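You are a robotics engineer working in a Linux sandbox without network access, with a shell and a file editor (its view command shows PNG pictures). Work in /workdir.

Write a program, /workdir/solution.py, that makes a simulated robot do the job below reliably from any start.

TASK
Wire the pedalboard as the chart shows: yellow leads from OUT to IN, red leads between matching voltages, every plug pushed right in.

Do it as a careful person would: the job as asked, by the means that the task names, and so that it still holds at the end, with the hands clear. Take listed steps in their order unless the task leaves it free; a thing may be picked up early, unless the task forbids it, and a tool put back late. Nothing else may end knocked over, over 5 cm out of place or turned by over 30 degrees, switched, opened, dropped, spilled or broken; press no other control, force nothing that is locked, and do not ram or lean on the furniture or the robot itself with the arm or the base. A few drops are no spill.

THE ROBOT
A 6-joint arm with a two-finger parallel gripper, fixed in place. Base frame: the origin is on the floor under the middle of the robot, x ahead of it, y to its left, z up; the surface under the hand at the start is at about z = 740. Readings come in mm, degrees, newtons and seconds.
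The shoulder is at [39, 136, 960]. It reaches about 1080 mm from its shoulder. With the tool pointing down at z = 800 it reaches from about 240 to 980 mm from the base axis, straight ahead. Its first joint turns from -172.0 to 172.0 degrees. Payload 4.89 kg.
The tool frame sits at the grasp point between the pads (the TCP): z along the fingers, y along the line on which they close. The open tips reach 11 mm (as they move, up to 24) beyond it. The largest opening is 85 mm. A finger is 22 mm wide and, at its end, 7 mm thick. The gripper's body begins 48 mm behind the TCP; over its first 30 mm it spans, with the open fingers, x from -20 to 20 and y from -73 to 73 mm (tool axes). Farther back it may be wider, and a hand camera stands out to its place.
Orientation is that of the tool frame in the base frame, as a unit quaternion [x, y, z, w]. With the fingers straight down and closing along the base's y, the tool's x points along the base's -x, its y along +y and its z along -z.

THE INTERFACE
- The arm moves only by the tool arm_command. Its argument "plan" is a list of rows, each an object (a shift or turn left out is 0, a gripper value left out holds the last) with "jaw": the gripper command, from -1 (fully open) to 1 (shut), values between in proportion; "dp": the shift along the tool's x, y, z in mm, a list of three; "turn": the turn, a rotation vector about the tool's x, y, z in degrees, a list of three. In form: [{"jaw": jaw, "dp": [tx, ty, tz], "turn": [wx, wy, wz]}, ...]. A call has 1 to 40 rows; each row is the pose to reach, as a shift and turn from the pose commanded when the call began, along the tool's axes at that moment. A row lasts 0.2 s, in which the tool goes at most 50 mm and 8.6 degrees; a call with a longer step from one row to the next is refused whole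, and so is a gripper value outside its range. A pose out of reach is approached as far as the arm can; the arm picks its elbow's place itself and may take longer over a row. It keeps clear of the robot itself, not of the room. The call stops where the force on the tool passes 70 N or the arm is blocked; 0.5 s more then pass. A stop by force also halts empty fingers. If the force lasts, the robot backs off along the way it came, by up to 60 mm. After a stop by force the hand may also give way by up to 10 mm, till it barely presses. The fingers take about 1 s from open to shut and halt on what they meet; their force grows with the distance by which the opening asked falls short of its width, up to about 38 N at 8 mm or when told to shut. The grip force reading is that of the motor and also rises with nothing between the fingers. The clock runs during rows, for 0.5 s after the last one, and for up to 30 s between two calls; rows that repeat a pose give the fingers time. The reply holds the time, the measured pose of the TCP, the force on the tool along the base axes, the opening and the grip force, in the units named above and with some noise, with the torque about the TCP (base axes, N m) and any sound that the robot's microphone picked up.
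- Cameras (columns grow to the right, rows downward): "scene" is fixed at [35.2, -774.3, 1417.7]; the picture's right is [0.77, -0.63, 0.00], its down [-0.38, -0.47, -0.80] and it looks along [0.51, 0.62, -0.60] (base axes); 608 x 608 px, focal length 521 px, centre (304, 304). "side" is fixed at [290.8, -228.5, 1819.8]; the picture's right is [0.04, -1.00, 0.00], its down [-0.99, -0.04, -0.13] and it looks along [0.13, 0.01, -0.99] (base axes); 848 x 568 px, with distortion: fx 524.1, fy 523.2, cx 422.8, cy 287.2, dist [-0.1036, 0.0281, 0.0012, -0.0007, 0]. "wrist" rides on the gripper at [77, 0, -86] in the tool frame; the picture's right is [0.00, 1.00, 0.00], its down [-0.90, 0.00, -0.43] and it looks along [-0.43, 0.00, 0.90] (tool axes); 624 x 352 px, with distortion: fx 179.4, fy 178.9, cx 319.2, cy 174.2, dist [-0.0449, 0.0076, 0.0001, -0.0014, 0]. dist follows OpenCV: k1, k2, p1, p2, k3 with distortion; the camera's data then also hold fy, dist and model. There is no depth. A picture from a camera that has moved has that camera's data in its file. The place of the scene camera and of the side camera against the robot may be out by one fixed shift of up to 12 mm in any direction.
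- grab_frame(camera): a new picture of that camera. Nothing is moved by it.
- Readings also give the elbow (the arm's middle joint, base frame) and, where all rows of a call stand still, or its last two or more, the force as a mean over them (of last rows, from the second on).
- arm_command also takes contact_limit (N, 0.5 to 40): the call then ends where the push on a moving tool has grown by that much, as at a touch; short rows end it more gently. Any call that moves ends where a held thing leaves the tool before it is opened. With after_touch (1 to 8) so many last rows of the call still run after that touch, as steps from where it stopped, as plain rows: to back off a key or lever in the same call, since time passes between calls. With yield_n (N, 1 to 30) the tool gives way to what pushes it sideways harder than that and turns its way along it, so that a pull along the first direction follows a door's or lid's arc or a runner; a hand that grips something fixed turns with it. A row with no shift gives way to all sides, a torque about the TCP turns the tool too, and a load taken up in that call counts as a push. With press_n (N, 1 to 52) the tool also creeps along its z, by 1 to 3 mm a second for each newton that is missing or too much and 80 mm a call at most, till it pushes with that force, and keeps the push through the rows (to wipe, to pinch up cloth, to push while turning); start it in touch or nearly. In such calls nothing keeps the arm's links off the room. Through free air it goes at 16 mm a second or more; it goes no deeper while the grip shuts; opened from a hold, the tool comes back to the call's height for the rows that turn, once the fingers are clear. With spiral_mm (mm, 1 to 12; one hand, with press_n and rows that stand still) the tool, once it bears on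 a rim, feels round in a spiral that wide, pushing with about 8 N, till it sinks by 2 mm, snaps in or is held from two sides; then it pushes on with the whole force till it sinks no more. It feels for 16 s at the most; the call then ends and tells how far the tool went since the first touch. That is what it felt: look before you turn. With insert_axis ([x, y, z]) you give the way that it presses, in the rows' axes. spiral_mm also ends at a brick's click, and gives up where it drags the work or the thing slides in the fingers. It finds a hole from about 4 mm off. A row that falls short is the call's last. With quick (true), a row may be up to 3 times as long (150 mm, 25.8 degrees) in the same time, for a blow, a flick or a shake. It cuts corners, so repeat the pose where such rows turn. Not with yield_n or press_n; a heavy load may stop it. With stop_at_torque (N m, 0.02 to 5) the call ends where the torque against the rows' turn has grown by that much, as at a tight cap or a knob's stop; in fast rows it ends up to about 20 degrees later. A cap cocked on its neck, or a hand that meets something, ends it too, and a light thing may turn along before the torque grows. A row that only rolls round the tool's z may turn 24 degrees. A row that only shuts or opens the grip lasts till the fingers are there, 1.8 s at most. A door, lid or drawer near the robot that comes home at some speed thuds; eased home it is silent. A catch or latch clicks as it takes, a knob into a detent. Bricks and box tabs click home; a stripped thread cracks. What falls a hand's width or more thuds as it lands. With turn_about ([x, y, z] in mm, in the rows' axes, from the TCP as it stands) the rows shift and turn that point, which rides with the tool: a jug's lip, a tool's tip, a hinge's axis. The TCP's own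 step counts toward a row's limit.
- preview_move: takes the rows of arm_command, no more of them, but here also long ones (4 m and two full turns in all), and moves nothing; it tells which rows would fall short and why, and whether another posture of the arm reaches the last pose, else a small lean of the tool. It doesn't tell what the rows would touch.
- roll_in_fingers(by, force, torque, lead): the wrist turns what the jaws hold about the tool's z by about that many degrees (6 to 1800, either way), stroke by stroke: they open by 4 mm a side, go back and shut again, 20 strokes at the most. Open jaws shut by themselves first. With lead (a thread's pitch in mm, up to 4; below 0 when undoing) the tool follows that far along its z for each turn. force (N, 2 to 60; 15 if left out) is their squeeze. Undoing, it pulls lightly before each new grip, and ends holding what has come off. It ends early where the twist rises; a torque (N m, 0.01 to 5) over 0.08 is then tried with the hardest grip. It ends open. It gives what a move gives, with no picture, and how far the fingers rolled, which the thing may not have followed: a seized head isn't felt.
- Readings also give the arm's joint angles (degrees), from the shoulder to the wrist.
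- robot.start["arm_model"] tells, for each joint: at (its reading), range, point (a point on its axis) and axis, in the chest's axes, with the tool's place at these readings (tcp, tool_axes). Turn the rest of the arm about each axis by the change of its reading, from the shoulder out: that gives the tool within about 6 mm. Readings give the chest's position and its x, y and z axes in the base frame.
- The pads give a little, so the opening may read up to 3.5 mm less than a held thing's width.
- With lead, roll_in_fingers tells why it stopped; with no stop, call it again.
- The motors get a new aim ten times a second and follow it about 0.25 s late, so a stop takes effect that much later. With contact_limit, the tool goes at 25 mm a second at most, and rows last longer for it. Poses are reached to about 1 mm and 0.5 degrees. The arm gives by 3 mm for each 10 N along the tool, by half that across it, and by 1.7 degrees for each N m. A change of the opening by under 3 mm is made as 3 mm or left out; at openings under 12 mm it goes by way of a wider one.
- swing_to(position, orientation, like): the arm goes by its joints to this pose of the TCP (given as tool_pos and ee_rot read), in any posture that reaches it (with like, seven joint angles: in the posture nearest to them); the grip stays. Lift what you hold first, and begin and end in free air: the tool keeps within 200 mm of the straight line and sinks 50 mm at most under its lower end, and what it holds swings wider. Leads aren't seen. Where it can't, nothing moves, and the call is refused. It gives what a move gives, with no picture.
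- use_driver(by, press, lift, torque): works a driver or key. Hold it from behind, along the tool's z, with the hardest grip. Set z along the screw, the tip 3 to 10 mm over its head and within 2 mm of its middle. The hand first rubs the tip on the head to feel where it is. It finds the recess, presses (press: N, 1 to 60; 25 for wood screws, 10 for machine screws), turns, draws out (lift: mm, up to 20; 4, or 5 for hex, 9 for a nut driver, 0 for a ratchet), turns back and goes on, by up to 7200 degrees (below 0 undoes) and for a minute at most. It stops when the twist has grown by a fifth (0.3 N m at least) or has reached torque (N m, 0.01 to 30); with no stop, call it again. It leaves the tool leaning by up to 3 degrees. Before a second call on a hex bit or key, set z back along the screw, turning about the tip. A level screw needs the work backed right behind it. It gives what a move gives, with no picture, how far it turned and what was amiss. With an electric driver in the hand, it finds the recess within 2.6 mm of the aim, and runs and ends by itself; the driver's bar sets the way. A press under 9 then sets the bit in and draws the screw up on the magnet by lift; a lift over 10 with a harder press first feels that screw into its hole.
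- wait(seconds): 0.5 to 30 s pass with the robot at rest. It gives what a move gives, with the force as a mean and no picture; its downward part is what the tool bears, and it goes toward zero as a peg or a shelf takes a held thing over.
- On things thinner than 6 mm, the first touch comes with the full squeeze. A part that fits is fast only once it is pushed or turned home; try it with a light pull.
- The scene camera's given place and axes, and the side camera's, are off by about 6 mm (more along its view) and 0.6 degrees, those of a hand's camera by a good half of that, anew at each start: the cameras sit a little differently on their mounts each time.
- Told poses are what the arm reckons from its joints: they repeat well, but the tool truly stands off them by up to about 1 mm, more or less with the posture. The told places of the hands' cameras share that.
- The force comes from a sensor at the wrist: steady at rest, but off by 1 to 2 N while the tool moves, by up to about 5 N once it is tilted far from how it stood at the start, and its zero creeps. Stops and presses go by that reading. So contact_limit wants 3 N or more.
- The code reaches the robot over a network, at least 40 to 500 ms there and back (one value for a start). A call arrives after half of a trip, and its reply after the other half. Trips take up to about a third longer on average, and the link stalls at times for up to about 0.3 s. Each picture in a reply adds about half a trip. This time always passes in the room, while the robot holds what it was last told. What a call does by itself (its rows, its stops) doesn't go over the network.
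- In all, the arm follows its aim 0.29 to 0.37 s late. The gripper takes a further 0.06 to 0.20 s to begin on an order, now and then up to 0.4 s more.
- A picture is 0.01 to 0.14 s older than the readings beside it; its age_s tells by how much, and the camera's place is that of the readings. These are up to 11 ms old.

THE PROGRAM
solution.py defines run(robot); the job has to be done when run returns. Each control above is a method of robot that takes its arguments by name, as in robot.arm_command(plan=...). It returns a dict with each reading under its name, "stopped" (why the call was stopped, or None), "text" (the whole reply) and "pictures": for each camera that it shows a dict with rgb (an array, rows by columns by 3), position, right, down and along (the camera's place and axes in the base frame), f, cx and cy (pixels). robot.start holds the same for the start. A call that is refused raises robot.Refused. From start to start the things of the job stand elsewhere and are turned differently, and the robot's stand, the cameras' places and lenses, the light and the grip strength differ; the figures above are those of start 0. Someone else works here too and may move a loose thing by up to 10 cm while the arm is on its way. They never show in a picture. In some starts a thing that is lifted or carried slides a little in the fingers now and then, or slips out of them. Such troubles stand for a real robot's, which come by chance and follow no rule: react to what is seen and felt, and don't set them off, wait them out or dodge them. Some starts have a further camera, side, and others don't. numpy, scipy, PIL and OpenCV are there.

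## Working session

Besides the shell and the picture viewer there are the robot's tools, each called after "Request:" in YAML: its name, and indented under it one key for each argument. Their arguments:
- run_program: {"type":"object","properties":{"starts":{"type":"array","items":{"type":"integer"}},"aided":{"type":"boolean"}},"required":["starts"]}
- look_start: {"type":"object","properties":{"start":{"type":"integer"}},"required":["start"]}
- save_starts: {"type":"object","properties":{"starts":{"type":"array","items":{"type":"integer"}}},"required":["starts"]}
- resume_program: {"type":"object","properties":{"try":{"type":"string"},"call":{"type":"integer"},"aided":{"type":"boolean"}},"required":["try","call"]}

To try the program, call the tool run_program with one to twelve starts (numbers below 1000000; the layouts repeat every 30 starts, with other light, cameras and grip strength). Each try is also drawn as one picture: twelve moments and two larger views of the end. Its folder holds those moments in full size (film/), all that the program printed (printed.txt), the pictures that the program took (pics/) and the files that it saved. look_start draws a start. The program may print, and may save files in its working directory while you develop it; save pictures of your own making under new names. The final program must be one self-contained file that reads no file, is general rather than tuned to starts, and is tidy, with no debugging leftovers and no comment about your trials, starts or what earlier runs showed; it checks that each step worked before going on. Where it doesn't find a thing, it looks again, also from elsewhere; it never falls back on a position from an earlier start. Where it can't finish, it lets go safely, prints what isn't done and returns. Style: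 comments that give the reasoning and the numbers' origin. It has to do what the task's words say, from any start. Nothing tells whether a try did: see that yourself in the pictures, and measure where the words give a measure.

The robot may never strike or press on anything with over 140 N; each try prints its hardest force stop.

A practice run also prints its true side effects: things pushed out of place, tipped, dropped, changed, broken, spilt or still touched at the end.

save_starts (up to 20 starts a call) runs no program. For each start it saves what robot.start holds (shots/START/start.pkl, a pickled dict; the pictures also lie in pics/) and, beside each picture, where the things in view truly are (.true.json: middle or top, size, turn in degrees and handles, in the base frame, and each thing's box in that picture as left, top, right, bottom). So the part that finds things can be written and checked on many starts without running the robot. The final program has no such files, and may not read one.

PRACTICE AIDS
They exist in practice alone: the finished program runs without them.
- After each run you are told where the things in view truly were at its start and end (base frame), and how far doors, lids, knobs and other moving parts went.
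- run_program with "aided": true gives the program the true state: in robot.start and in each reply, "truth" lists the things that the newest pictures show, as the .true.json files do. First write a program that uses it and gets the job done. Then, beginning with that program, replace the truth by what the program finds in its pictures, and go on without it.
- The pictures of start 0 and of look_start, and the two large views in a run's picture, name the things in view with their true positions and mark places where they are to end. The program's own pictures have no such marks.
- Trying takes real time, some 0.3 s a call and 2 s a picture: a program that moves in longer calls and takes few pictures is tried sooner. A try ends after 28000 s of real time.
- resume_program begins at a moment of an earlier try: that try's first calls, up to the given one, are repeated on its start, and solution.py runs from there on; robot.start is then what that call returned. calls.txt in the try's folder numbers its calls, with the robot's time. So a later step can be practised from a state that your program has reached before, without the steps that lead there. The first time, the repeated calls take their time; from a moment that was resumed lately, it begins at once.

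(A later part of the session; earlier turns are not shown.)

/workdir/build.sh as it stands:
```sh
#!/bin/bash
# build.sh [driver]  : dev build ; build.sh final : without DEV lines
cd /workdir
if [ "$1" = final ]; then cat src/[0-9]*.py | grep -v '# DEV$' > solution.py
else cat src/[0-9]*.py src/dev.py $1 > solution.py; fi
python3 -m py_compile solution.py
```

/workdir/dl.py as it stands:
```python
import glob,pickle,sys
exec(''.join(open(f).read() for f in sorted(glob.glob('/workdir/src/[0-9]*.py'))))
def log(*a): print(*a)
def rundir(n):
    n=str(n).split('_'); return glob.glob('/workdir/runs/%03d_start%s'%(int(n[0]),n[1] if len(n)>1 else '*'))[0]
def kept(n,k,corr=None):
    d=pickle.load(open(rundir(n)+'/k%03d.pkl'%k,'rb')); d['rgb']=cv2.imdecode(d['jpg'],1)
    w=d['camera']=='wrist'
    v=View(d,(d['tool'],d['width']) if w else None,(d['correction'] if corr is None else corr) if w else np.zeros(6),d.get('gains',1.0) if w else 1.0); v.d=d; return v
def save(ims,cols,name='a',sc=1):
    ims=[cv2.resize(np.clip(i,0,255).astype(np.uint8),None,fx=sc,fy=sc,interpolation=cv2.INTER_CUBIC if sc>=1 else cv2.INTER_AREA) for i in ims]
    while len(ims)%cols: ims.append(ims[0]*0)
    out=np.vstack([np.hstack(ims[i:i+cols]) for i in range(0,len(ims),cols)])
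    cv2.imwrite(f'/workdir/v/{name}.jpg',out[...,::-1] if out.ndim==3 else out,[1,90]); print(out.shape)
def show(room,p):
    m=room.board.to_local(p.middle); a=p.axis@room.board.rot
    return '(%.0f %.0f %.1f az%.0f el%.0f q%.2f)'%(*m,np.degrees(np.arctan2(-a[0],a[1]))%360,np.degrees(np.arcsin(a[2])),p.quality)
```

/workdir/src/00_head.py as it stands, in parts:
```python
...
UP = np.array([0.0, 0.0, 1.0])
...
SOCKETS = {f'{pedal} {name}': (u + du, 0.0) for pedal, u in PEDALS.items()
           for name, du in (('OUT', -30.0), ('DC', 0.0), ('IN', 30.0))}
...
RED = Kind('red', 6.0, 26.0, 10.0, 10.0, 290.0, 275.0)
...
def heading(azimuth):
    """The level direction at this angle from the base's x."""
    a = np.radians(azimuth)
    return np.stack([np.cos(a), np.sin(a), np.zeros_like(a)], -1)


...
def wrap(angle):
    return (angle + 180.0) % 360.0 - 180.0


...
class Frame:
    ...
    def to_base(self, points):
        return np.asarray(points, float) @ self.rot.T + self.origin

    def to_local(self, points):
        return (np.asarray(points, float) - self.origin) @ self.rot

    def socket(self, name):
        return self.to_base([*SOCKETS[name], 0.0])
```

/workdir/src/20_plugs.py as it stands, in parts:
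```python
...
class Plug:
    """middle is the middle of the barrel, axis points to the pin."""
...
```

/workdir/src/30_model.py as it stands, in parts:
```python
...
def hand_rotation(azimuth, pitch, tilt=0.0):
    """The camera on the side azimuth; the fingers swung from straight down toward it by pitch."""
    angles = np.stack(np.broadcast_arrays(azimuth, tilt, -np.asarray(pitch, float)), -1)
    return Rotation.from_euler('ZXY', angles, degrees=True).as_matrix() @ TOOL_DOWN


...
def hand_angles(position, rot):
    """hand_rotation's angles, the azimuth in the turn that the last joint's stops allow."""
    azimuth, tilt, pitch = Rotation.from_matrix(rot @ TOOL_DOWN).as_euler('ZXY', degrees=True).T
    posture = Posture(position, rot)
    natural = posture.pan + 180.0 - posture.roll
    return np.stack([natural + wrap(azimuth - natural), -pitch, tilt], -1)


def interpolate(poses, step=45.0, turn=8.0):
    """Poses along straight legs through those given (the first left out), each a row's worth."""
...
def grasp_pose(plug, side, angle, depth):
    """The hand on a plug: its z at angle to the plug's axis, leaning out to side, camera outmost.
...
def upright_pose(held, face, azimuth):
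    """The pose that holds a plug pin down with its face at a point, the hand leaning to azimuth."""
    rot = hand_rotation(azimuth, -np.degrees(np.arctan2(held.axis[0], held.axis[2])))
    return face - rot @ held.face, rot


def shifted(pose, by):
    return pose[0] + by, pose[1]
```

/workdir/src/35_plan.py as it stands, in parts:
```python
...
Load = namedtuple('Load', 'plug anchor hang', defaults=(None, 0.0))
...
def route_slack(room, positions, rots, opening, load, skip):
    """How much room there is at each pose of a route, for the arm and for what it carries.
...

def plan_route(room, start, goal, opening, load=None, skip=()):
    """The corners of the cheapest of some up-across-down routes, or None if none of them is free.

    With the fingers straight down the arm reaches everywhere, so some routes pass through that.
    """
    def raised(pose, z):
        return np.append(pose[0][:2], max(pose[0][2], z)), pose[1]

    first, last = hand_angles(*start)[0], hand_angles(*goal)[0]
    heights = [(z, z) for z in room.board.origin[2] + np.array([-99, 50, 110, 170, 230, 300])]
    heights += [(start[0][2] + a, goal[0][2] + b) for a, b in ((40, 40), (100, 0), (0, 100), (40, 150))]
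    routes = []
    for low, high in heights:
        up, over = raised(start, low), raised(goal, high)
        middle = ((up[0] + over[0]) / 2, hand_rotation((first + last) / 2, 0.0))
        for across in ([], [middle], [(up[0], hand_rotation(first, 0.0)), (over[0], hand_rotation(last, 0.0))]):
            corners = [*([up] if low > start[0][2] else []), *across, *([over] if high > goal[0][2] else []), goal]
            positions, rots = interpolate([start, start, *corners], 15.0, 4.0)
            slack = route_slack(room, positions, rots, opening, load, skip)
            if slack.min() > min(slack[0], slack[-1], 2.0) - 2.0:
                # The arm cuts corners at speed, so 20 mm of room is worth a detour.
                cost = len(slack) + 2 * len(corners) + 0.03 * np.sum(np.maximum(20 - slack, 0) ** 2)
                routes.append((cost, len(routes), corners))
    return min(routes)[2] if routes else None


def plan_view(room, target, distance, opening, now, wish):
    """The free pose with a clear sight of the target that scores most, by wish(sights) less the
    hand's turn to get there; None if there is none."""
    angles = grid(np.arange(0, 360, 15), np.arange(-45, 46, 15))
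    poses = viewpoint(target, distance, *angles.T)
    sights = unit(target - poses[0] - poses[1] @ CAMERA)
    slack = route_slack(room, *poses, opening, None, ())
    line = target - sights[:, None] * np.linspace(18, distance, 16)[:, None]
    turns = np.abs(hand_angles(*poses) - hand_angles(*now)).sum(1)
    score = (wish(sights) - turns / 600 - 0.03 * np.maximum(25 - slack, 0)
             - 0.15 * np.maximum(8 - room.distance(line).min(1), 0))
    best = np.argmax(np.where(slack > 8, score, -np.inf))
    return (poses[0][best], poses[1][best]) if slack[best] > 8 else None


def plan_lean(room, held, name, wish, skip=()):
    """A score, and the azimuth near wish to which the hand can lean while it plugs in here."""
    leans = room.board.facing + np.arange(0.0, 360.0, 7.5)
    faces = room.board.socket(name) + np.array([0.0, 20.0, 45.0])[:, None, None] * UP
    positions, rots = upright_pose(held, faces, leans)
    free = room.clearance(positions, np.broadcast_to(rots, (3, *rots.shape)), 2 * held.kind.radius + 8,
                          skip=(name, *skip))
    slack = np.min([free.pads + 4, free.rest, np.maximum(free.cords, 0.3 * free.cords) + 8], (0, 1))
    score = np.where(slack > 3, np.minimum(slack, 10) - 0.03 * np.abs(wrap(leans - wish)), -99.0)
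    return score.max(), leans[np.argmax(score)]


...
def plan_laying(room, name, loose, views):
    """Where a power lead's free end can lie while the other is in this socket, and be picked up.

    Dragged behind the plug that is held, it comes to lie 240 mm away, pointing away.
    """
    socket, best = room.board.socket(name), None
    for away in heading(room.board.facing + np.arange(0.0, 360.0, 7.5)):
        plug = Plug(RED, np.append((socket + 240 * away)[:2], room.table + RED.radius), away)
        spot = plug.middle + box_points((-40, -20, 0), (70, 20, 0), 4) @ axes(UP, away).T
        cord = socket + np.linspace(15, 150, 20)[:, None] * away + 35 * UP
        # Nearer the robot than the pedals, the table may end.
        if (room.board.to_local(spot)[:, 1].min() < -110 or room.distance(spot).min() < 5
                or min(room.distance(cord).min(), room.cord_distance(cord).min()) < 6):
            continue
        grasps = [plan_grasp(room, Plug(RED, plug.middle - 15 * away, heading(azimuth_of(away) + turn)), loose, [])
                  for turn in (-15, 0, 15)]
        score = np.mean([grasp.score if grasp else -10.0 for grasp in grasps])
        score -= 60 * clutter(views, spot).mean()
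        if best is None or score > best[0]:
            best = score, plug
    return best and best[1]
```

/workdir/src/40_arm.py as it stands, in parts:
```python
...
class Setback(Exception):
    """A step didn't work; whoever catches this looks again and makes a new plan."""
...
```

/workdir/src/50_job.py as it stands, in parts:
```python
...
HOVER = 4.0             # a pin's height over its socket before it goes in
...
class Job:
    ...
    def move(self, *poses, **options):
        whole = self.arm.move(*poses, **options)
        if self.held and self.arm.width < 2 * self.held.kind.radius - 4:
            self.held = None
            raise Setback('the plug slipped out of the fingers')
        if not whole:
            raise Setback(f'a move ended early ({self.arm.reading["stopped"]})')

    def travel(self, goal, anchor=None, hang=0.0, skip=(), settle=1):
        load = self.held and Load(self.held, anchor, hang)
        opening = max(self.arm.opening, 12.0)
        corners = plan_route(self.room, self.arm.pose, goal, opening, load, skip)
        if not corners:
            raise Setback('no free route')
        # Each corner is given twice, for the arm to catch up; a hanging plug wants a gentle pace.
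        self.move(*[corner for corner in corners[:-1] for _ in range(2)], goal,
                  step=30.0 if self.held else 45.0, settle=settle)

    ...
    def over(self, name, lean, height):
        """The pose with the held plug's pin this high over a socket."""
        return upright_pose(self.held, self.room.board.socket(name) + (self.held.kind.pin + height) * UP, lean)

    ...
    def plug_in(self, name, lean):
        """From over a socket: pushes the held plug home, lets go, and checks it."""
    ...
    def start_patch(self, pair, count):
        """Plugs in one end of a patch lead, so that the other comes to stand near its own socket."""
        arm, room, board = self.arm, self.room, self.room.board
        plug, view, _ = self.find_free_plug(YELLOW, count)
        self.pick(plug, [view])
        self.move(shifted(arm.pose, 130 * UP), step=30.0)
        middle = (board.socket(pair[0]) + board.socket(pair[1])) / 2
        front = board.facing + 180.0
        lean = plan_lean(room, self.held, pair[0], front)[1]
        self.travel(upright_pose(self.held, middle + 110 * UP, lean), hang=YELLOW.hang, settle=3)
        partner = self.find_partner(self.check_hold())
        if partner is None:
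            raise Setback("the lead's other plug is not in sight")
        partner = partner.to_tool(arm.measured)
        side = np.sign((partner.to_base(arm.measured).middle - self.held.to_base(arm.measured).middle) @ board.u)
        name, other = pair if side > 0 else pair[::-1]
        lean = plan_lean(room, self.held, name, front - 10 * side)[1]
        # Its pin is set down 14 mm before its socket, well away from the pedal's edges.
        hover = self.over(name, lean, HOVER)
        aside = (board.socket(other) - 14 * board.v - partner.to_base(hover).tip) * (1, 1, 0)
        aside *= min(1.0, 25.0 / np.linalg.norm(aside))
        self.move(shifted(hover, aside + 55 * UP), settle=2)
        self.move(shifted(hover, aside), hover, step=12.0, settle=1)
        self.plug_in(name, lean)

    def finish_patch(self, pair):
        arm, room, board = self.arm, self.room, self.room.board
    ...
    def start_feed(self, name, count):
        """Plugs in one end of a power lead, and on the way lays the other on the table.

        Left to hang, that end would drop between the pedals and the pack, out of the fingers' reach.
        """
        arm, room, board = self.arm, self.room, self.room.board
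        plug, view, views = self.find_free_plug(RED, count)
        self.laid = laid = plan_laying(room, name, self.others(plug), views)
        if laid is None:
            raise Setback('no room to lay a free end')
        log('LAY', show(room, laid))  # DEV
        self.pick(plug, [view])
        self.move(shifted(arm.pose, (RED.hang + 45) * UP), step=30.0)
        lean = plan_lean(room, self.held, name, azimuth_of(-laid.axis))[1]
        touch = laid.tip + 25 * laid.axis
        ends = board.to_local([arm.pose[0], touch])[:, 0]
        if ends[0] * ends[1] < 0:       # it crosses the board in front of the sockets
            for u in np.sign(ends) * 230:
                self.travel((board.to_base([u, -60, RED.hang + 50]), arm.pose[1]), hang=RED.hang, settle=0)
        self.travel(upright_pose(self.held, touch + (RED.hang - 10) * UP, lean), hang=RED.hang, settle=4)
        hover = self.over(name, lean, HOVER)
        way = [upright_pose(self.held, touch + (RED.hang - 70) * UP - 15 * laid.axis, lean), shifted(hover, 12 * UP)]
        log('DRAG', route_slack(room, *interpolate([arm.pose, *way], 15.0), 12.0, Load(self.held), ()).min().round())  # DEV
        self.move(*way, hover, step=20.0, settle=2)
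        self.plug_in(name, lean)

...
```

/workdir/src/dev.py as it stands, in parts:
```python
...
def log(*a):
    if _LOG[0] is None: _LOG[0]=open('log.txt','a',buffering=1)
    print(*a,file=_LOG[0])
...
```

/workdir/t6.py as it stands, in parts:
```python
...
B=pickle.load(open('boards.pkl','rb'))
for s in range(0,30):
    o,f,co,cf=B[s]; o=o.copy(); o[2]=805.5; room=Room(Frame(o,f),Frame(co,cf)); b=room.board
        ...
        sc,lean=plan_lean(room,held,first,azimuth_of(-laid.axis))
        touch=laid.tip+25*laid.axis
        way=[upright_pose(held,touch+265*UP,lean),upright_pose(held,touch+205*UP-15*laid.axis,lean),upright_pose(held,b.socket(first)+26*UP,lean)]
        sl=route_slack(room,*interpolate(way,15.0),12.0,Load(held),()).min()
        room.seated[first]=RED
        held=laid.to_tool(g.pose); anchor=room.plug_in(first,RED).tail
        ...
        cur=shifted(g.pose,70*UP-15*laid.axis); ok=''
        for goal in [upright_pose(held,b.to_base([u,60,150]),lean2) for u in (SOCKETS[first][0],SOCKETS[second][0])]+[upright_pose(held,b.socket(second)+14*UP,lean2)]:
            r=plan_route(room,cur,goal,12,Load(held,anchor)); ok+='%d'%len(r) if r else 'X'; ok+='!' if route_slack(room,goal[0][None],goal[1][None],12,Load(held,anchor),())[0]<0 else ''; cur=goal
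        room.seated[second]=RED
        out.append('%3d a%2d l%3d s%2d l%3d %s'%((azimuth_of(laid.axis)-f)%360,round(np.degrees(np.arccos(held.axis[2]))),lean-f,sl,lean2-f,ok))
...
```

```bash
cd /workdir && python3 - <<'E'
s=open('src/35_plan.py').read()
a=s.index('def plan_route('); b=s.index('def plan_view(')
s=s[:a]+'''def turning_along(points, first, last, rest, share):
    """Poses along a chain of points, the hand's angles going from first to last. If rest is given
    (azimuths at both ends, pitch), they pass through that, which takes this share of the way."""
    lengths = np.cumsum([0.0, *np.linalg.norm(np.diff(points, axis=0), axis=1) + 1e-3])
    knots, angles = [0.0, 1.0], [first, last]
    if rest:
        knots, angles = [0.0, share, 1 - share, 1.0], [first, (rest[0], rest[2], 0), (rest[1], rest[2], 0), last]
    stops = np.union1d(lengths / lengths[-1], knots)
    positions = np.stack([np.interp(stops, lengths / lengths[-1], column) for column in np.transpose(points)], 1)
    return list(zip(positions, hand_rotation(*(np.interp(stops, knots, column) for column in np.transpose(angles)))))


def plan_route(room, start, goal, opening, load=None, skip=(), via=()):
    """The corners of the cheapest of some up-across-down routes, or None if none of them is free.

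    Near the robot the arm reaches best with the fingers straight down, and far from it with the
    hand leaning toward it, so some routes pass through these postures.
    """
    first, last = hand_angles(*start), hand_angles(*goal)
    heights = [(z, z) for z in room.board.origin[2] + np.array([-99, 50, 110, 170, 230, 300])]
    heights += [(start[0][2] + a, goal[0][2] + b) for a, b in ((40, 40), (100, 0), (0, 100), (40, 150))]
    heights = {(max(low, start[0][2]), max(high, goal[0][2])) for low, high in heights}
    turns = [(None, 0.0), *itertools.product([(first[0], last[0], 0.0), (180.0, 180.0, -35.0)], (0.01, 0.35))]
    routes = []
    for (low, high), turn in itertools.product(sorted(heights), turns):
        corners = turning_along([(*start[0][:2], low), *via, (*goal[0][:2], high)], first, last, *turn)
        corners = corners[int(low == start[0][2]):len(corners) - int(high == goal[0][2])] + [goal]
        slack = route_slack(room, *interpolate([start, start, *corners], 15.0, 4.0), opening, load, skip)
        if slack.min() > min(slack[0], slack[-1], 2.0) - 2.0:
            # The arm cuts corners at speed, so 20 mm of room is worth a detour.
            cost = len(slack) + 2 * len(corners) + 0.03 * np.sum(np.maximum(20 - slack, 0) ** 2)
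            routes.append((cost, len(routes), corners))
    return min(routes)[2] if routes else None


'''+s[b:]
s=s.replace('''    score = np.where(slack > 3, np.minimum(slack, 10) - 0.03 * np.abs(wrap(leans - wish)), -99.0)
''','''    stretch = np.maximum(heading(leans)[:, 0], 0)       # leaning away from the robot
    score = np.where(slack > 3, np.minimum(slack, 10) - 0.03 * np.abs(wrap(leans - wish)) - 6 * stretch, -99.0)
''')
s=s.replace('''    return best and best[1]

''','''    return best and best[1]


def plan_drag(room, held, laid, hover):
    """Poses that lower a hanging plug to the table beyond laid, tip it over and drag it there."""
    touch = laid.tip + 25 * laid.axis
    points = [touch + (RED.hang + 20) * UP, touch + (RED.hang - 40) * UP - 15 * laid.axis, hover[0] + 12 * UP]
    last, ways = hand_angles(*hover), []
    for share, pitch in itertools.product((0.0, 0.5, 1.0), (last[1], 0.0)):
        first = (last[0] + share * (180.0 - last[0]), pitch, 0.0)
        way = turning_along(points, first, last, (last[0], last[0], last[1]), 0.8 - 0.3 * share)
        way = [pose for pose in way] + [hover]
        slack = route_slack(room, *interpolate([way[0], *way], 15.0, 4.0), 12.0, Load(held), ())
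        if slack.min() > 1:
            ways.append((share + np.mean(np.maximum(20 - slack, 0)), len(ways), way))
    return min(ways)[2] if ways else None

''')
s=s.replace('''        way = turning_along(points, first, last, (last[0], last[0], last[1]), 0.8 - 0.3 * share)
        way = [pose for pose in way] + [hover]
''','''        way = [*turning_along(points[:3], first, last), (points[3], hover[1]), hover]
''').replace('''    points = [touch + (RED.hang + 20) * UP, touch + (RED.hang - 40) * UP - 15 * laid.axis, hover[0] + 12 * UP]
''','''    tipped, end = touch + (RED.hang - 40) * UP - 15 * laid.axis, hover[0] + 12 * UP
    points = [touch + (RED.hang + 20) * UP, tipped, 0.3 * tipped + 0.7 * end, end]
''').replace("def turning_along(points, first, last, rest, share):","def turning_along(points, first, last, rest=None, share=0.0):")
open('src/35_plan.py','w').write(s)

s=open('src/50_job.py').read()
s=s.replace('''    def travel(self, goal, anchor=None, hang=0.0, skip=(), settle=1):''','''    def travel(self, goal, anchor=None, hang=0.0, skip=(), via=(), settle=1):''')
s=s.replace("goal, opening, load, skip)","goal, opening, load, skip, via)")
a=s.index("        touch = laid.tip + 25"); b=s.index("        self.plug_in(name, lean)\n\n    def finish_feed")
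s=s[:a]+'''        way = plan_drag(room, self.held, laid, self.over(name, lean, HOVER))
        if way is None:
            raise Setback('no way to lay the free end')
        sides = np.sign(board.to_local([arm.pose[0], laid.middle])[:, 0])
        # To the far side it goes in front of the sockets, where nothing stands high.
        via = [board.to_base([230 * side, -60, RED.hang + 50]) for side in sides if sides[0] != sides[1]]
        self.travel(way[0], hang=RED.hang, via=via, settle=4)
        self.move(*way[1:], step=20.0, settle=2)
'''+s[b:]
a=s.index("        for u in (SOCKETS[first][0]"); b=s.index("        self.plug_in(name, lean)\n\n    # ----------------------------------------------------------------------------- the whole")
s=s[:a]+'''        via = [board.to_base([SOCKETS[socket][0], 60, 175]) for socket in (first, name)]
        self.travel(self.over(name, lean, HOVER), anchor, via=via)
'''+s[b:]
open('src/50_job.py','w').write(s)

s=open('t6.py').read()
a=s.index("        touch=laid"); b=s.index("        room.seated[first]=RED")
s=s[:a]+'''        way=plan_drag(room,held,laid,upright_pose(held,b.socket(first)+14*UP,lean))
        sl=hand_angles(*way[0])[0]-f if way else -999
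        if way:
            st=shifted(grasp_pose(Plug(RED,b.to_base([-300,0,-60]),b.u),UP,42,5.3),320*UP)
            sides=np.sign(b.to_local([st[0],laid.middle])[:,0])
            r=plan_route(room,st,way[0],12,Load(held,None,275),(),[b.to_base([230*x,-60,325]) for x in sides if sides[0]!=sides[1]])
            if not r: sl=-888
'''+s[b:]
a=s.index("        for goal in"); b=s.index("        room.seated[second]=RED")
s=s[:a]+'''        r=plan_route(room,cur,upright_pose(held,b.socket(second)+14*UP,lean2),12,Load(held,anchor),(),[b.to_base([SOCKETS[x][0],60,175]) for x in (first,second)]); ok=len(r) if r else 'X'
'''+s[b:]
s=s.replace("range(0,30)","range(int(sys.argv[1]),30,2)").replace("s%2d","s%4d")
open('t6.py','w').write(s)
E
export OMP_NUM_THREADS=1 OPENBLAS_NUM_THREADS=1; (python3 t6.py 0 > o0.txt & python3 t6.py 1 > o1.txt; wait); cat o0.txt o1.txt | sort -n | grep -E "X|-999|-888|NOLAY|^[0-3] "
```

```text
0  75 a42 l270 s 270 l187 4 |  60 a48 l270 s 270 l195 4 |  82 a42 l165 s 165 l270 4 | 254 a48 l172 s 172 l270 4 0.0 0.2 0.5
1  75 a42 l255 s 255 l187 4 |  60 a48 l262 s 262 l165 4 |  82 a42 l187 s 187 l270 4 | 255 a48 l172 s 172 l262 4 
2  75 a42 l270 s 270 l187 4 |  60 a48 l270 s 224 l165 4 |  82 a42 l187 s 187 l270 4 | 255 a48 l172 s 172 l262 4 
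3  90 a36 l270 s 270 l187 4 |  59 a55 l270 s 225 l165 4 |  90 a42 l187 s 187 l270 4 | 255 a48 l172 s 172 l270 3 
```

```bash
cd /workdir
./build.sh d_none.py
```

```text
(no output)
```

Request:
run_program:
  starts: [2,13,25]

```text
start 2: the program ran to its end; ended at 569 s after 318 calls; force stops 0; side effects: wk power lead1 is still touched; picture: runs/011_start2/film.png
truly, at the start (base frame, mm): yellow patch lead middle [574.0, -564.0, 744.0]; yellow patch plug middle [578.0, -481.0, 747.0], turned 2.0 degrees; yellow patch plug middle [618.0, -494.0, 747.0], turned 145.0 degrees; yellow patch lead middle [693.0, -537.0, 744.0]; yellow patch plug middle [663.0, -459.0, 747.0], turned 27.0 degrees; yellow patch plug middle [705.0, -454.0, 747.0], turned 170.0 degrees; yellow patch lead middle [811.0, -560.0, 744.0]; yellow patch plug middle [761.0, -494.0, 747.0], turned 42.0 degrees; yellow patch plug middle [800.0, -478.0, 747.0], turned -175.0 degrees; red power lead middle [562.0, 164.0, 742.0]; red power plug middle [529.0, 73.0, 746.0], turned 5.0 degrees; red power plug middle [571.0, 68.0, 746.0], turned 159.0 degrees; red power lead middle [676.0, 233.0, 744.0]; red power plug middle [622.0, 154.0, 746.0], turned 152.0 degrees; red power plug middle [656.0, 138.0, 746.0], turned 158.0 degrees; red power lead middle [721.0, 205.0, 742.0]
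truly, at the end (base frame, mm): yellow patch lead middle [768.0, -14.0, 890.0]; yellow patch plug middle [770.0, -41.0, 811.0], turned 30.0 degrees; yellow patch plug middle [755.0, 2.0, 811.0], turned 12.0 degrees; yellow patch lead middle [809.0, -123.0, 844.0]; yellow patch plug middle [803.0, -141.0, 811.0], turned 24.0 degrees; yellow patch plug middle [733.0, -143.0, 780.0], turned -65.0 degrees; yellow patch lead middle [811.0, -560.0, 744.0]; yellow patch plug middle [761.0, -494.0, 747.0], turned 41.0 degrees; yellow patch plug middle [800.0, -478.0, 747.0], turned -175.0 degrees; red power lead middle [856.0, -212.0, 907.0]; red power plug middle [827.0, -228.0, 869.0], turned -91.0 degrees; red power plug middle [846.0, -269.0, 820.0], turned 135.0 degrees; red power lead middle [839.0, -26.0, 856.0]; red power plug middle [879.0, -123.0, 819.0], turned -124.0 degrees; red power plug middle [746.0, 30.0, 819.0], turned -152.0 degrees; red power lead middle [814.0, -22.0, 837.0]
('TREMOLO IN', 'DRIVE OUT') the plug is not where it was
('DRIVE IN', 'FUZZ OUT') no free yellow lead was found
('18V', 'DRIVE DC') the plug is not home in 18V
('FUZZ DC', '9V') the plug sits askew in the fingers
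8 in

start 13: the program ran to its end; ended at 518 s after 249 calls; force stops 0; side effects: none; picture: runs/011_start13/film.png
truly, at the start (base frame, mm): yellow patch lead middle [585.0, -593.0, 745.0]; yellow patch plug middle [531.0, -530.0, 747.0], turned 28.0 degrees; yellow patch plug middle [566.0, -513.0, 747.0], turned 2.0 degrees; yellow patch lead middle [633.0, -584.0, 747.0]; yellow patch plug middle [636.0, -502.0, 747.0], turned -17.0 degrees; yellow patch plug middle [676.0, -512.0, 747.0], turned -26.0 degrees; yellow patch lead middle [735.0, -584.0, 744.0]; yellow patch plug middle [721.0, -502.0, 747.0], turned 15.0 degrees; yellow patch plug middle [763.0, -505.0, 747.0], turned 158.0 degrees; red power lead middle [503.0, 212.0, 742.0]; red power plug middle [467.0, 122.0, 746.0], turned 3.0 degrees; red power plug middle [509.0, 115.0, 746.0], turned 157.0 degrees; red power lead middle [566.0, 171.0, 742.0]; red power plug middle [567.0, 74.0, 746.0], turned 25.0 degrees; red power plug middle [608.0, 84.0, 746.0], turned 179.0 degrees; red power lead middle [665.0, 188.0, 742.0]
truly, at the end (base frame, mm): yellow patch lead middle [626.0, -487.0, 749.0]; yellow patch plug middle [554.0, -513.0, 750.0], turned 102.0 degrees; yellow patch plug middle [548.0, -482.0, 748.0], turned 86.0 degrees; yellow patch lead middle [678.0, -91.0, 861.0]; yellow patch plug middle [644.0, -105.0, 811.0], turned 17.0 degrees; yellow patch plug middle [630.0, -84.0, 789.0], turned -34.0 degrees; yellow patch lead middle [735.0, -584.0, 744.0]; yellow patch plug middle [721.0, -502.0, 747.0], turned 15.0 degrees; yellow patch plug middle [763.0, -505.0, 747.0], turned 158.0 degrees; red power lead middle [723.0, -338.0, 832.0]; red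 power plug middle [730.0, -273.0, 819.0], turned 121.0 degrees; red power plug middle [657.0, -346.0, 819.0], turned 91.0 degrees; red power lead middle [714.0, -109.0, 866.0]; red power plug middle [727.0, -213.0, 819.0], turned -139.0 degrees; red power plug middle [640.0, -30.0, 819.0], turned 173.0 degrees; red power lead middle [707.0, -98.0, 871.0]
('ECHO IN', 'TREMOLO OUT') the fingers shut to 0 mm
('TREMOLO IN', 'DRIVE OUT') no free yellow lead was found
('DRIVE IN', 'FUZZ OUT') no free yellow lead was found
9 in

start 25: the program ran to its end; ended at 271 s after 158 calls; force stops 0; side effects: none; picture: runs/011_start25/film.png
truly, at the start (base frame, mm): yellow patch lead middle [576.0, -375.0, 744.0]; yellow patch plug middle [520.0, -314.0, 747.0], turned 48.0 degrees; yellow patch plug middle [557.0, -295.0, 747.0], turned -169.0 degrees; yellow patch lead middle [641.0, -381.0, 744.0]; yellow patch plug middle [638.0, -298.0, 747.0], turned 8.0 degrees; yellow patch plug middle [679.0, -307.0, 747.0], turned 151.0 degrees; yellow patch lead middle [802.0, -382.0, 744.0]; yellow patch plug middle [756.0, -313.0, 747.0], turned 39.0 degrees; yellow patch plug middle [796.0, -300.0, 747.0], turned -178.0 degrees; red power lead middle [500.0, 353.0, 742.0]; red power plug middle [461.0, 265.0, 746.0], turned 1.0 degrees; red power plug middle [502.0, 256.0, 746.0], turned 155.0 degrees; red power lead middle [593.0, 379.0, 742.0]; red power plug middle [584.0, 283.0, 746.0], turned 19.0 degrees; red power plug middle [625.0, 288.0, 746.0], turned 173.0 degrees; red power lead middle [679.0, 407.0, 742.0]
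truly, at the end (base frame, mm): yellow patch lead middle [703.0, 143.0, 850.0]; yellow patch plug middle [681.0, 82.0, 811.0], turned 9.0 degrees; yellow patch plug middle [677.0, 222.0, 768.0], turned -36.0 degrees; yellow patch lead middle [711.0, 0.0, 879.0]; yellow patch plug middle [703.0, -12.0, 796.0], turned 20.0 degrees; yellow patch plug middle [680.0, 23.0, 812.0], turned -5.0 degrees; yellow patch lead middle [707.0, -101.0, 861.0]; yellow patch plug middle [677.0, -129.0, 811.0], turned 8.0 degrees; yellow patch plug middle [632.0, -82.0, 820.0], turned -62.0 degrees; red power lead middle [500.0, 353.0, 742.0]; red power plug middle [461.0, 265.0, 746.0], turned 1.0 degrees; red power plug middle [502.0, 256.0, 746.0], turned 155.0 degrees; red power lead middle [593.0, 379.0, 742.0]; red power plug middle [584.0, 283.0, 746.0], turned 19.0 degrees; red power plug middle [625.0, 288.0, 746.0], turned 173.0 degrees; red power lead middle [833.0, 283.0, 747.0]
('ECHO IN', 'TREMOLO OUT') the free end of the lead in TREMOLO OUT was not found
('TREMOLO IN', 'DRIVE OUT') the free end of the lead in TREMOLO IN was not found
('DRIVE IN', 'FUZZ OUT') no room to take the plug
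('18V', 'DRIVE DC') no free route
('15V', 'TREMOLO DC') a move ended early (None)
('ECHO DC', '12V') a move ended early (None)
('FUZZ DC', '9V') a move ended early (None)
3 in
```

```bash
cd /workdir && cat > lg.py <<'E'
import sys,glob,re
# lg.py RUN_START [from_k to_k] [-t] : compact log; -t with the calls
n=sys.argv[1].split('_'); d=glob.glob('runs/%03d_start%s'%(int(n[0]),n[1]))[0]
a=[int(x) for x in sys.argv[2:] if x.isdigit()] or [0,9999]; T='-t' in sys.argv
k=0; call=0; out=[]
for l in open(d+'/log.txt'):
    l=l.rstrip()
    m=re.match(r'   k(\d+)',l)
    if m: k=int(m[1]); call+=1; continue
    if l.startswith('   t'):
        call+=1
        if a[0]<=k<=a[1] and (T or ("['" in l and 'snap' not in l)): print('   c%d'%call,re.sub(r'\(.*?/.*?\) ','',l.strip(),1)[:230])
    elif a[0]<=k<=a[1]: print('k%d c%d'%(k,call),l.replace('np.float64','').replace("'",'')[:260])
E
python3 lg.py 11_2 0 32
```

```text
k4 c8 CAL [ 745.  -155.9  805.8] 2.4 [ 6.   4.3 -1.4  0.3 -0.1  0.3] 50 0.13
k5 c10 SCAN yellow 340 -40 [(328 -184 -58.5 az70 el0 q1.03), (343 -144 -58.5 az70 el0 q1.01), (348 5 -58.5 az109 el0 q0.99), (311 -94 -58.5 az95 el0 q0.99), (308 -52 -58.5 az95 el0 q0.98), (334 45 -58.5 az110 el0 q0.98)]
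k6 c12 FIT 2 (342 -144 -58.6 az70 el0 q1.03)
k7 c14 FIT 3 (342 -144 -58.5 az70 el1 q1.01)
k7 c14 GRASP 11.6 [72. 54.  0.] 36.0
k8 c19 HOLD -0.625
k8 c19 PARTNER [ 31.  19. -53.] (-66 19 71.7 az90 el-78 q1.00)
k9 c22 HOLD -0.125
k9 c24 PROBE -3.2 -7.1 [-0.5 -0.1  0.2]
k9 c25 PUSH [  1.4  -0.9 -28.8] [-3.   0.7 21.1] True
k10 c29 SEAT ECHO IN -1.375 True
k12 c34 STANDING [(-80 -18 33.9 az176 el-53 q0.63)]
k13 c36 FIT 3 (-80 -17 34.5 az182 el-51 q0.76)
k13 c36 GRASP 21.4 [184.   3.  -0.] 36.0
k14 c41 HOLD -2.125
k14 c43 PROBE -2.8 -7.0 [-1.1  0.5  1.7]
k14 c44 PUSH [  0.9  -0.1 -29. ] [-2.2  2.4 21.7] True
k15 c48 SEAT TREMOLO OUT -1.125 True
k16 c51 SCAN yellow 326 -56 [(311 -93 -58.5 az95 el0 q0.98), (308 -52 -58.5 az94 el0 q0.98), (349 6 -58.5 az110 el0 q0.96)]
k17 c53 SCAN yellow 340 -40 [(308 -52 -58.5 az95 el0 q1.00), (311 -93 -58.5 az95 el0 q0.99), (349 6 -58.5 az110 el0 q0.98)]
k18 c55 FIT 2 (310 -94 -58.5 az95 el1 q1.02)
k19 c57 FIT 3 (310 -94 -58.5 az95 el1 q1.01)
k19 c57 GRASP 8.8 [96. 35.  0.] 55.0
k20 c62 HOLD 0.375
k20 c62 PARTNER [-38.  17. -47.] (-44 17 76.4 az270 el-81 q1.05)
k21 c65 HOLD -0.375
k21 c67 PROBE -2.8 -6.9 [-0.2 -0.4  0.5]
k21 c68 PUSH [  0.8  -0.1 -29. ] [ 0.9  1.6 23.1] True
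k22 c72 SEAT DRIVE OUT -1.375 True
k24 c77 STANDING []
k25 c79 STANDING [(-18 -24 43.2 az170 el-28 q0.89)]
k26 c81 LOST (-18 -24 43.2 az170 el-28 q0.89) (-18 -23 39.0 az173 el-40 q0.16)
k26 c81 SETBACK (TREMOLO IN, DRIVE OUT) the plug is not where it was
k28 c86 SCAN yellow 328 -23 [(349 6 -58.5 az110 el0 q0.98), (334 45 -58.5 az110 el0 q0.98)]
k29 c88 SCAN yellow 340 -40 [(349 5 -58.5 az109 el0 q0.97)]
k30 c90 SCAN yellow 340 130 [(348 5 -58.5 az110 el0 q1.01), (334 45 -58.5 az111 el0 q0.98)]
k31 c92 SCAN yellow 520 30 [(346 4 -58.5 az110 el0 q0.98)]
k32 c94 SCAN yellow 110 -170 []
```

```bash
cd /workdir && cat > ks.py <<'E'
# ks.py RUN_START k,k,k cols scale [x0,y0,x1,y1] -> v/a.jpg
exec(open('/workdir/dl.py').read())
ims=[]
for part in sys.argv[1].split('+'):
    r,ks=part.split(':')
    for k in ks.split(','):
        im=kept(r,int(k)).rgb
        if len(sys.argv)>4:
            x0,y0,x1,y1=map(int,sys.argv[4].split(',')); im=im[y0:y1,x0:x1]
        im=np.ascontiguousarray(im); cv2.putText(im,r+':'+k,(2,12),0,0.4,(255,0,255),1); ims.append(im)
save(ims,int(sys.argv[2]),'a',float(sys.argv[3]))
E
python3 ks.py 11_2:8,9,10,11,12,13,20,21,22,23,24,25 4 1.1 150,40,480,300
```

```text
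(858, 1452, 3)
```

View /workdir/v/a.jpg

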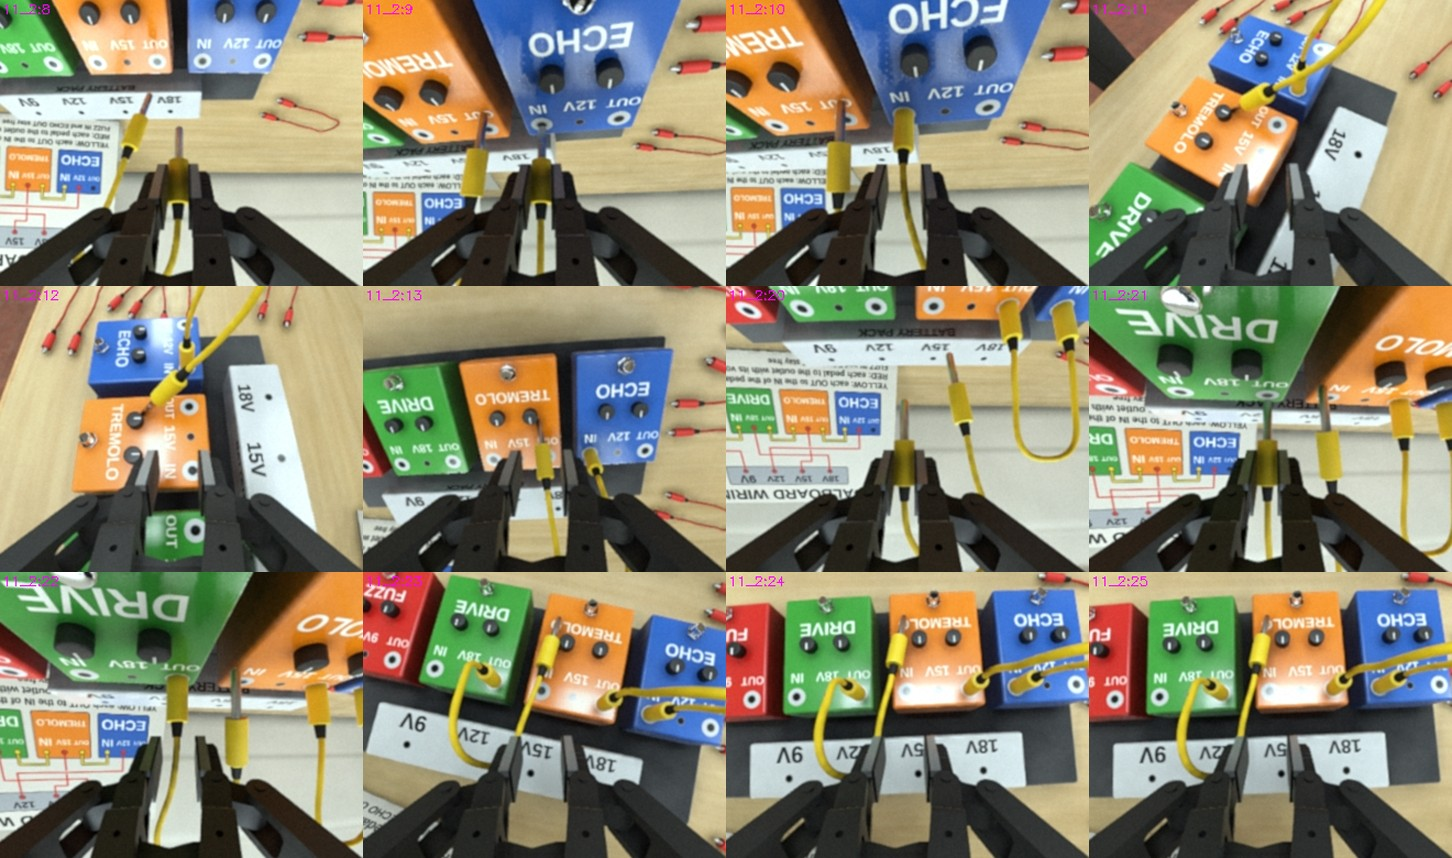

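```bash
cd /workdir && python3 lg.py 11_13 5 16 | grep -v -E "HOLD|PROBE"; echo; python3 lg.py 11_25 5 60 | grep -v -E "HOLD|PROBE|FIT" | cut -c1-200; python3 ks.py 11_13:8,9,10,11+11_25:9,10,11,12,21,22,23,24 4 1.1 150,40,480,300
```

```text
k5 c10 SCAN yellow 340 -40 [(345 -132 -58.5 az114 el0 q1.04), (335 6 -58.5 az69 el0 q1.03), (329 -96 -58.5 az114 el0 q1.01), (323 -34 -58.5 az70 el0 q1.01), (334 95 -58.5 az81 el0 q0.99), (328 54 -58.5 az81 el0 q0.97), (414 -60 -58.5 az277 el0 q0.50)]
k6 c12 FIT 2 (322 -34 -59.2 az71 el2 q1.03)
k7 c14 FIT 3 (323 -33 -59.4 az70 el1 q1.02)
k7 c14 GRASP 10.9 [73. 54.  0.] 36.0
k8 c19 PARTNER [-28.  19. -60.] (-142 19 63.4 az270 el-79 q1.00)
k9 c25 PUSH [  1.3   0.6 -30. ] [-3.5  3.  21.7] True
k10 c29 SEAT TREMOLO OUT -0.625 True
k12 c34 STANDING [(-122 -50 7.3 az180 el-12 q0.72)]
k13 c36 FIT 3 (-122 -50 7.2 az180 el-12 q0.72)
k13 c36 GRASP 8.7 [195.  26. -44.] 48.0
k13 c38 SETBACK (ECHO IN, TREMOLO OUT) the fingers shut to 0 mm
k15 c43 SCAN yellow 348 -22 [(328 54 -58.5 az82 el0 q0.99), (292 -107 -58.5 az159 el0 q0.89), (314 -103 -58.5 az209 el0 q0.89), (334 95 -58.5 az81 el0 q0.80)]
k16 c45 SCAN yellow 340 -40 [(292 -107 -58.5 az160 el0 q0.90), (314 -103 -58.5 az209 el0 q0.88), (328 53 -58.5 az82 el0 q0.86)]

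k5 c10 SCAN yellow 340 -40 [(305 -112 -58.5 az120 el0 q1.01), (326 -149 -58.5 az120 el0 q1.00), (322 86 -58.5 az109 el0 q0.97), (307 125 -58.5 az110 el0 q0.97), (309 -39 -58.5 az78 el0 q0.96), (317 3 
k7 c14 GRASP 11.6 [118.  54.   0.] 36.0
k8 c19 PARTNER [-24.   9. -52.] (-141 9 72.0 az270 el-76 q0.90)
k9 c25 PUSH [  1.7   0.5 -29.7] [-1.   1.8 19.1] True
k10 c29 SEAT TREMOLO OUT -0.375 True
k12 c34 STANDING []
k13 c36 STANDING []
k14 c38 STANDING []
k14 c38 SETBACK (ECHO IN, TREMOLO OUT) the free end of the lead in TREMOLO OUT was not found
k16 c43 SCAN yellow 312 13 [(309 -38 -58.5 az79 el0 q1.02), (316 3 -58.5 az79 el0 q1.00), (321 86 -58.5 az110 el0 q1.00), (307 125 -58.5 az110 el0 q0.98)]
k18 c47 GRASP 11.6 [78. 54.  0.] 36.0
k19 c52 PARTNER [ 35.  19. -52.] (42 19 71.7 az90 el-80 q0.84)
k20 c58 PUSH [  1.9   0.  -31.6] [-1.1  1.6 15.8] True
k21 c62 SEAT TREMOLO IN -0.875 True
k23 c67 STANDING []
k24 c69 STANDING []
k25 c71 STANDING []
k25 c71 SETBACK (TREMOLO IN, DRIVE OUT) the free end of the lead in TREMOLO IN was not found
k27 c76 SCAN yellow 312 58 [(321 86 -58.5 az110 el0 q0.99), (307 125 -58.5 az110 el0 q0.96)]
k29 c80 GRASP 8.8 [109.  35.   0.] 55.0
k30 c85 PARTNER [-32.  17. -47.] (65 16 77.2 az270 el-79 q0.96)
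k31 c91 PUSH [  1.    0.3 -30.3] [ 1.1  0.  23.2] True
k32 c95 SEAT FUZZ OUT -0.875 True
k34 c100 STANDING []
k35 c102 STANDING []
k36 c104 STANDING [(75 -21 10.6 az185 el34 q0.95)]
k36 c104 SETBACK (DRIVE IN, FUZZ OUT) no room to take the plug
k38 c109 SCAN red -340 -40 [(-282 -100 -59.5 az278 el0 q1.01), (-287 -59 -59.5 az278 el0 q0.99), (-315 17 -59.5 az273 el0 q0.97), (-313 -25 -59.5 az272 el0 q0.94)]
k39 c111 SCAN red -340 130 [(-315 17 -59.5 az272 el0 q1.03), (-308 110 -59.5 az242 el0 q1.01), (-288 146 -59.5 az242 el0 q0.97)]
k39 c111 LAY (-210 285 -59.5 az30 el0 q1.00)
k41 c115 GRASP 10.1 [271.  54.  -0.] 36.0
k41 c118 SETBACK (18V, DRIVE DC) no free route
   c120 t203 2r  p [700.9, 329.6, 1083.7] F [-1.3, 0.8, 1.2] w 25.7 ['heard: thud']
   c121 t204 2r  p [700.2, 328.9, 1133.1] F [-1.9, 0.9, 1.0] w 25.7 ['out of reach, approached as far as the arm can: row 2 (row 2: joint 3 at its end (1 is at the shoulder); short by 11.0 mm and 0.0 
k43 c123 SCAN red -296 15 [(-348 37 -59.5 az181 el0 q1.00), (-289 146 -59.5 az242 el0 q0.98), (-308 109 -59.5 az241 el0 q0.98), (-288 -59 -59.5 az278 el0 q0.96), (-253 -181 -59.5 az260 el0 q0.96), (-2
k43 c123 LAY (-238 197 -59.5 az60 el0 q1.00)
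k45 c128 GRASP 8.3 [178.  34.   0.] 48.0
   c131 t226 11r  p [731.6, 345.1, 943.0] F [0.4, 0.4, -0.8] w 11.5 ['out of reach, approached as far as the arm can: row 7 (row 7: joint 3 at its end (1 is at the shoulder); short by 30.0 mm and 0.0 
k45 c131 SETBACK (15V, TREMOLO DC) a move ended early (None)
   c133 t227 2r  p [731.6, 345.0, 943.2] F [0.0, 0.7, -0.2] w 25.7 ['heard: thud']
   c134 t228 2r  p [729.5, 344.0, 952.5] F [0.4, 0.4, 0.3] w 25.7 ['out of reach, approached as far as the arm can: row 1 (row 1: joint 3 at its end (1 is at the shoulder); short by 21.0 mm and 0.0 de
k47 c136 SCAN red -304 -9 [(-288 -59 -59.5 az278 el0 q1.01), (-282 -100 -59.5 az278 el0 q1.00), (-340 34 -59.5 az158 el0 q0.99), (-404 28 -59.5 az160 el0 q0.98), (-289 147 -59.5 az241 el0 q0.94), (-30
k47 c136 LAY (-396 -31 -59.5 az98 el0 q1.00)
k49 c140 GRASP 12.4 [153.  39.   0.] 36.0
   c143 t248 11r  p [727.4, 331.4, 1046.3] F [1.1, 0.8, -0.9] w 12.1 ['out of reach, approached as far as the arm can: row 10 (row 10: joint 3 at its end (1 is at the shoulder); short by 11.0 mm and 0
k49 c143 SETBACK (ECHO DC, 12V) a move ended early (None)
   c145 t250 2r  p [727.6, 331.4, 1046.1] F [1.0, 0.6, -0.7] w 25.7 ['heard: thud']
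   c146 t250 2r  p [725.7, 331.2, 1055.4] F [0.6, 0.7, -0.7] w 25.7 ['out of reach, approached as far as the arm can: row 1 (row 1: joint 3 at its end (1 is at the shoulder); short by 21.0 mm and 0.0 
k51 c148 SCAN red -314 25 [(-288 -58 -59.5 az278 el0 q0.99), (-377 90 -59.5 az126 el0 q0.96), (-374 53 -59.5 az107 el0 q0.94), (-283 -99 -59.5 az278 el0 q0.94)]
k51 c148 LAY (390 -62 -59.5 az255 el0 q1.00)
k53 c152 GRASP 16.3 [125.  54.   0.] 36.0
   c155 t268 11r  p [783.0, 361.3, 1047.7] F [0.7, 0.7, -1.5] w 12.1 ['out of reach, approached as far as the arm can: row 10 (row 10: joint 3 at its end (1 is at the shoulder); short by 7.0 mm and 0.
k53 c155 SETBACK (FUZZ DC, 9V) a move ended early (None)
   c157 t270 2r  p [783.0, 361.2, 1047.7] F [1.1, 0.7, -1.2] w 25.7 ['heard: thud']
   c158 t271 2r  p [781.6, 361.6, 1057.4] F [0.9, 0.5, -1.5] w 25.7 ['out of reach, approached as far as the arm can: row 1 (row 1: joint 3 at its end (1 is at the shoulder); short by 21.0 mm and 0.0 
(858, 1452, 3)/workdir/lg.py:12: DeprecationWarning: 'count' is passed as positional argument
  if a[0]<=k<=a[1] and (T or ("['" in l and 'snap' not in l)): print('   c%d'%call,re.sub(r'\(.*?/.*?\) ','',l.strip(),1)[:230])
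```

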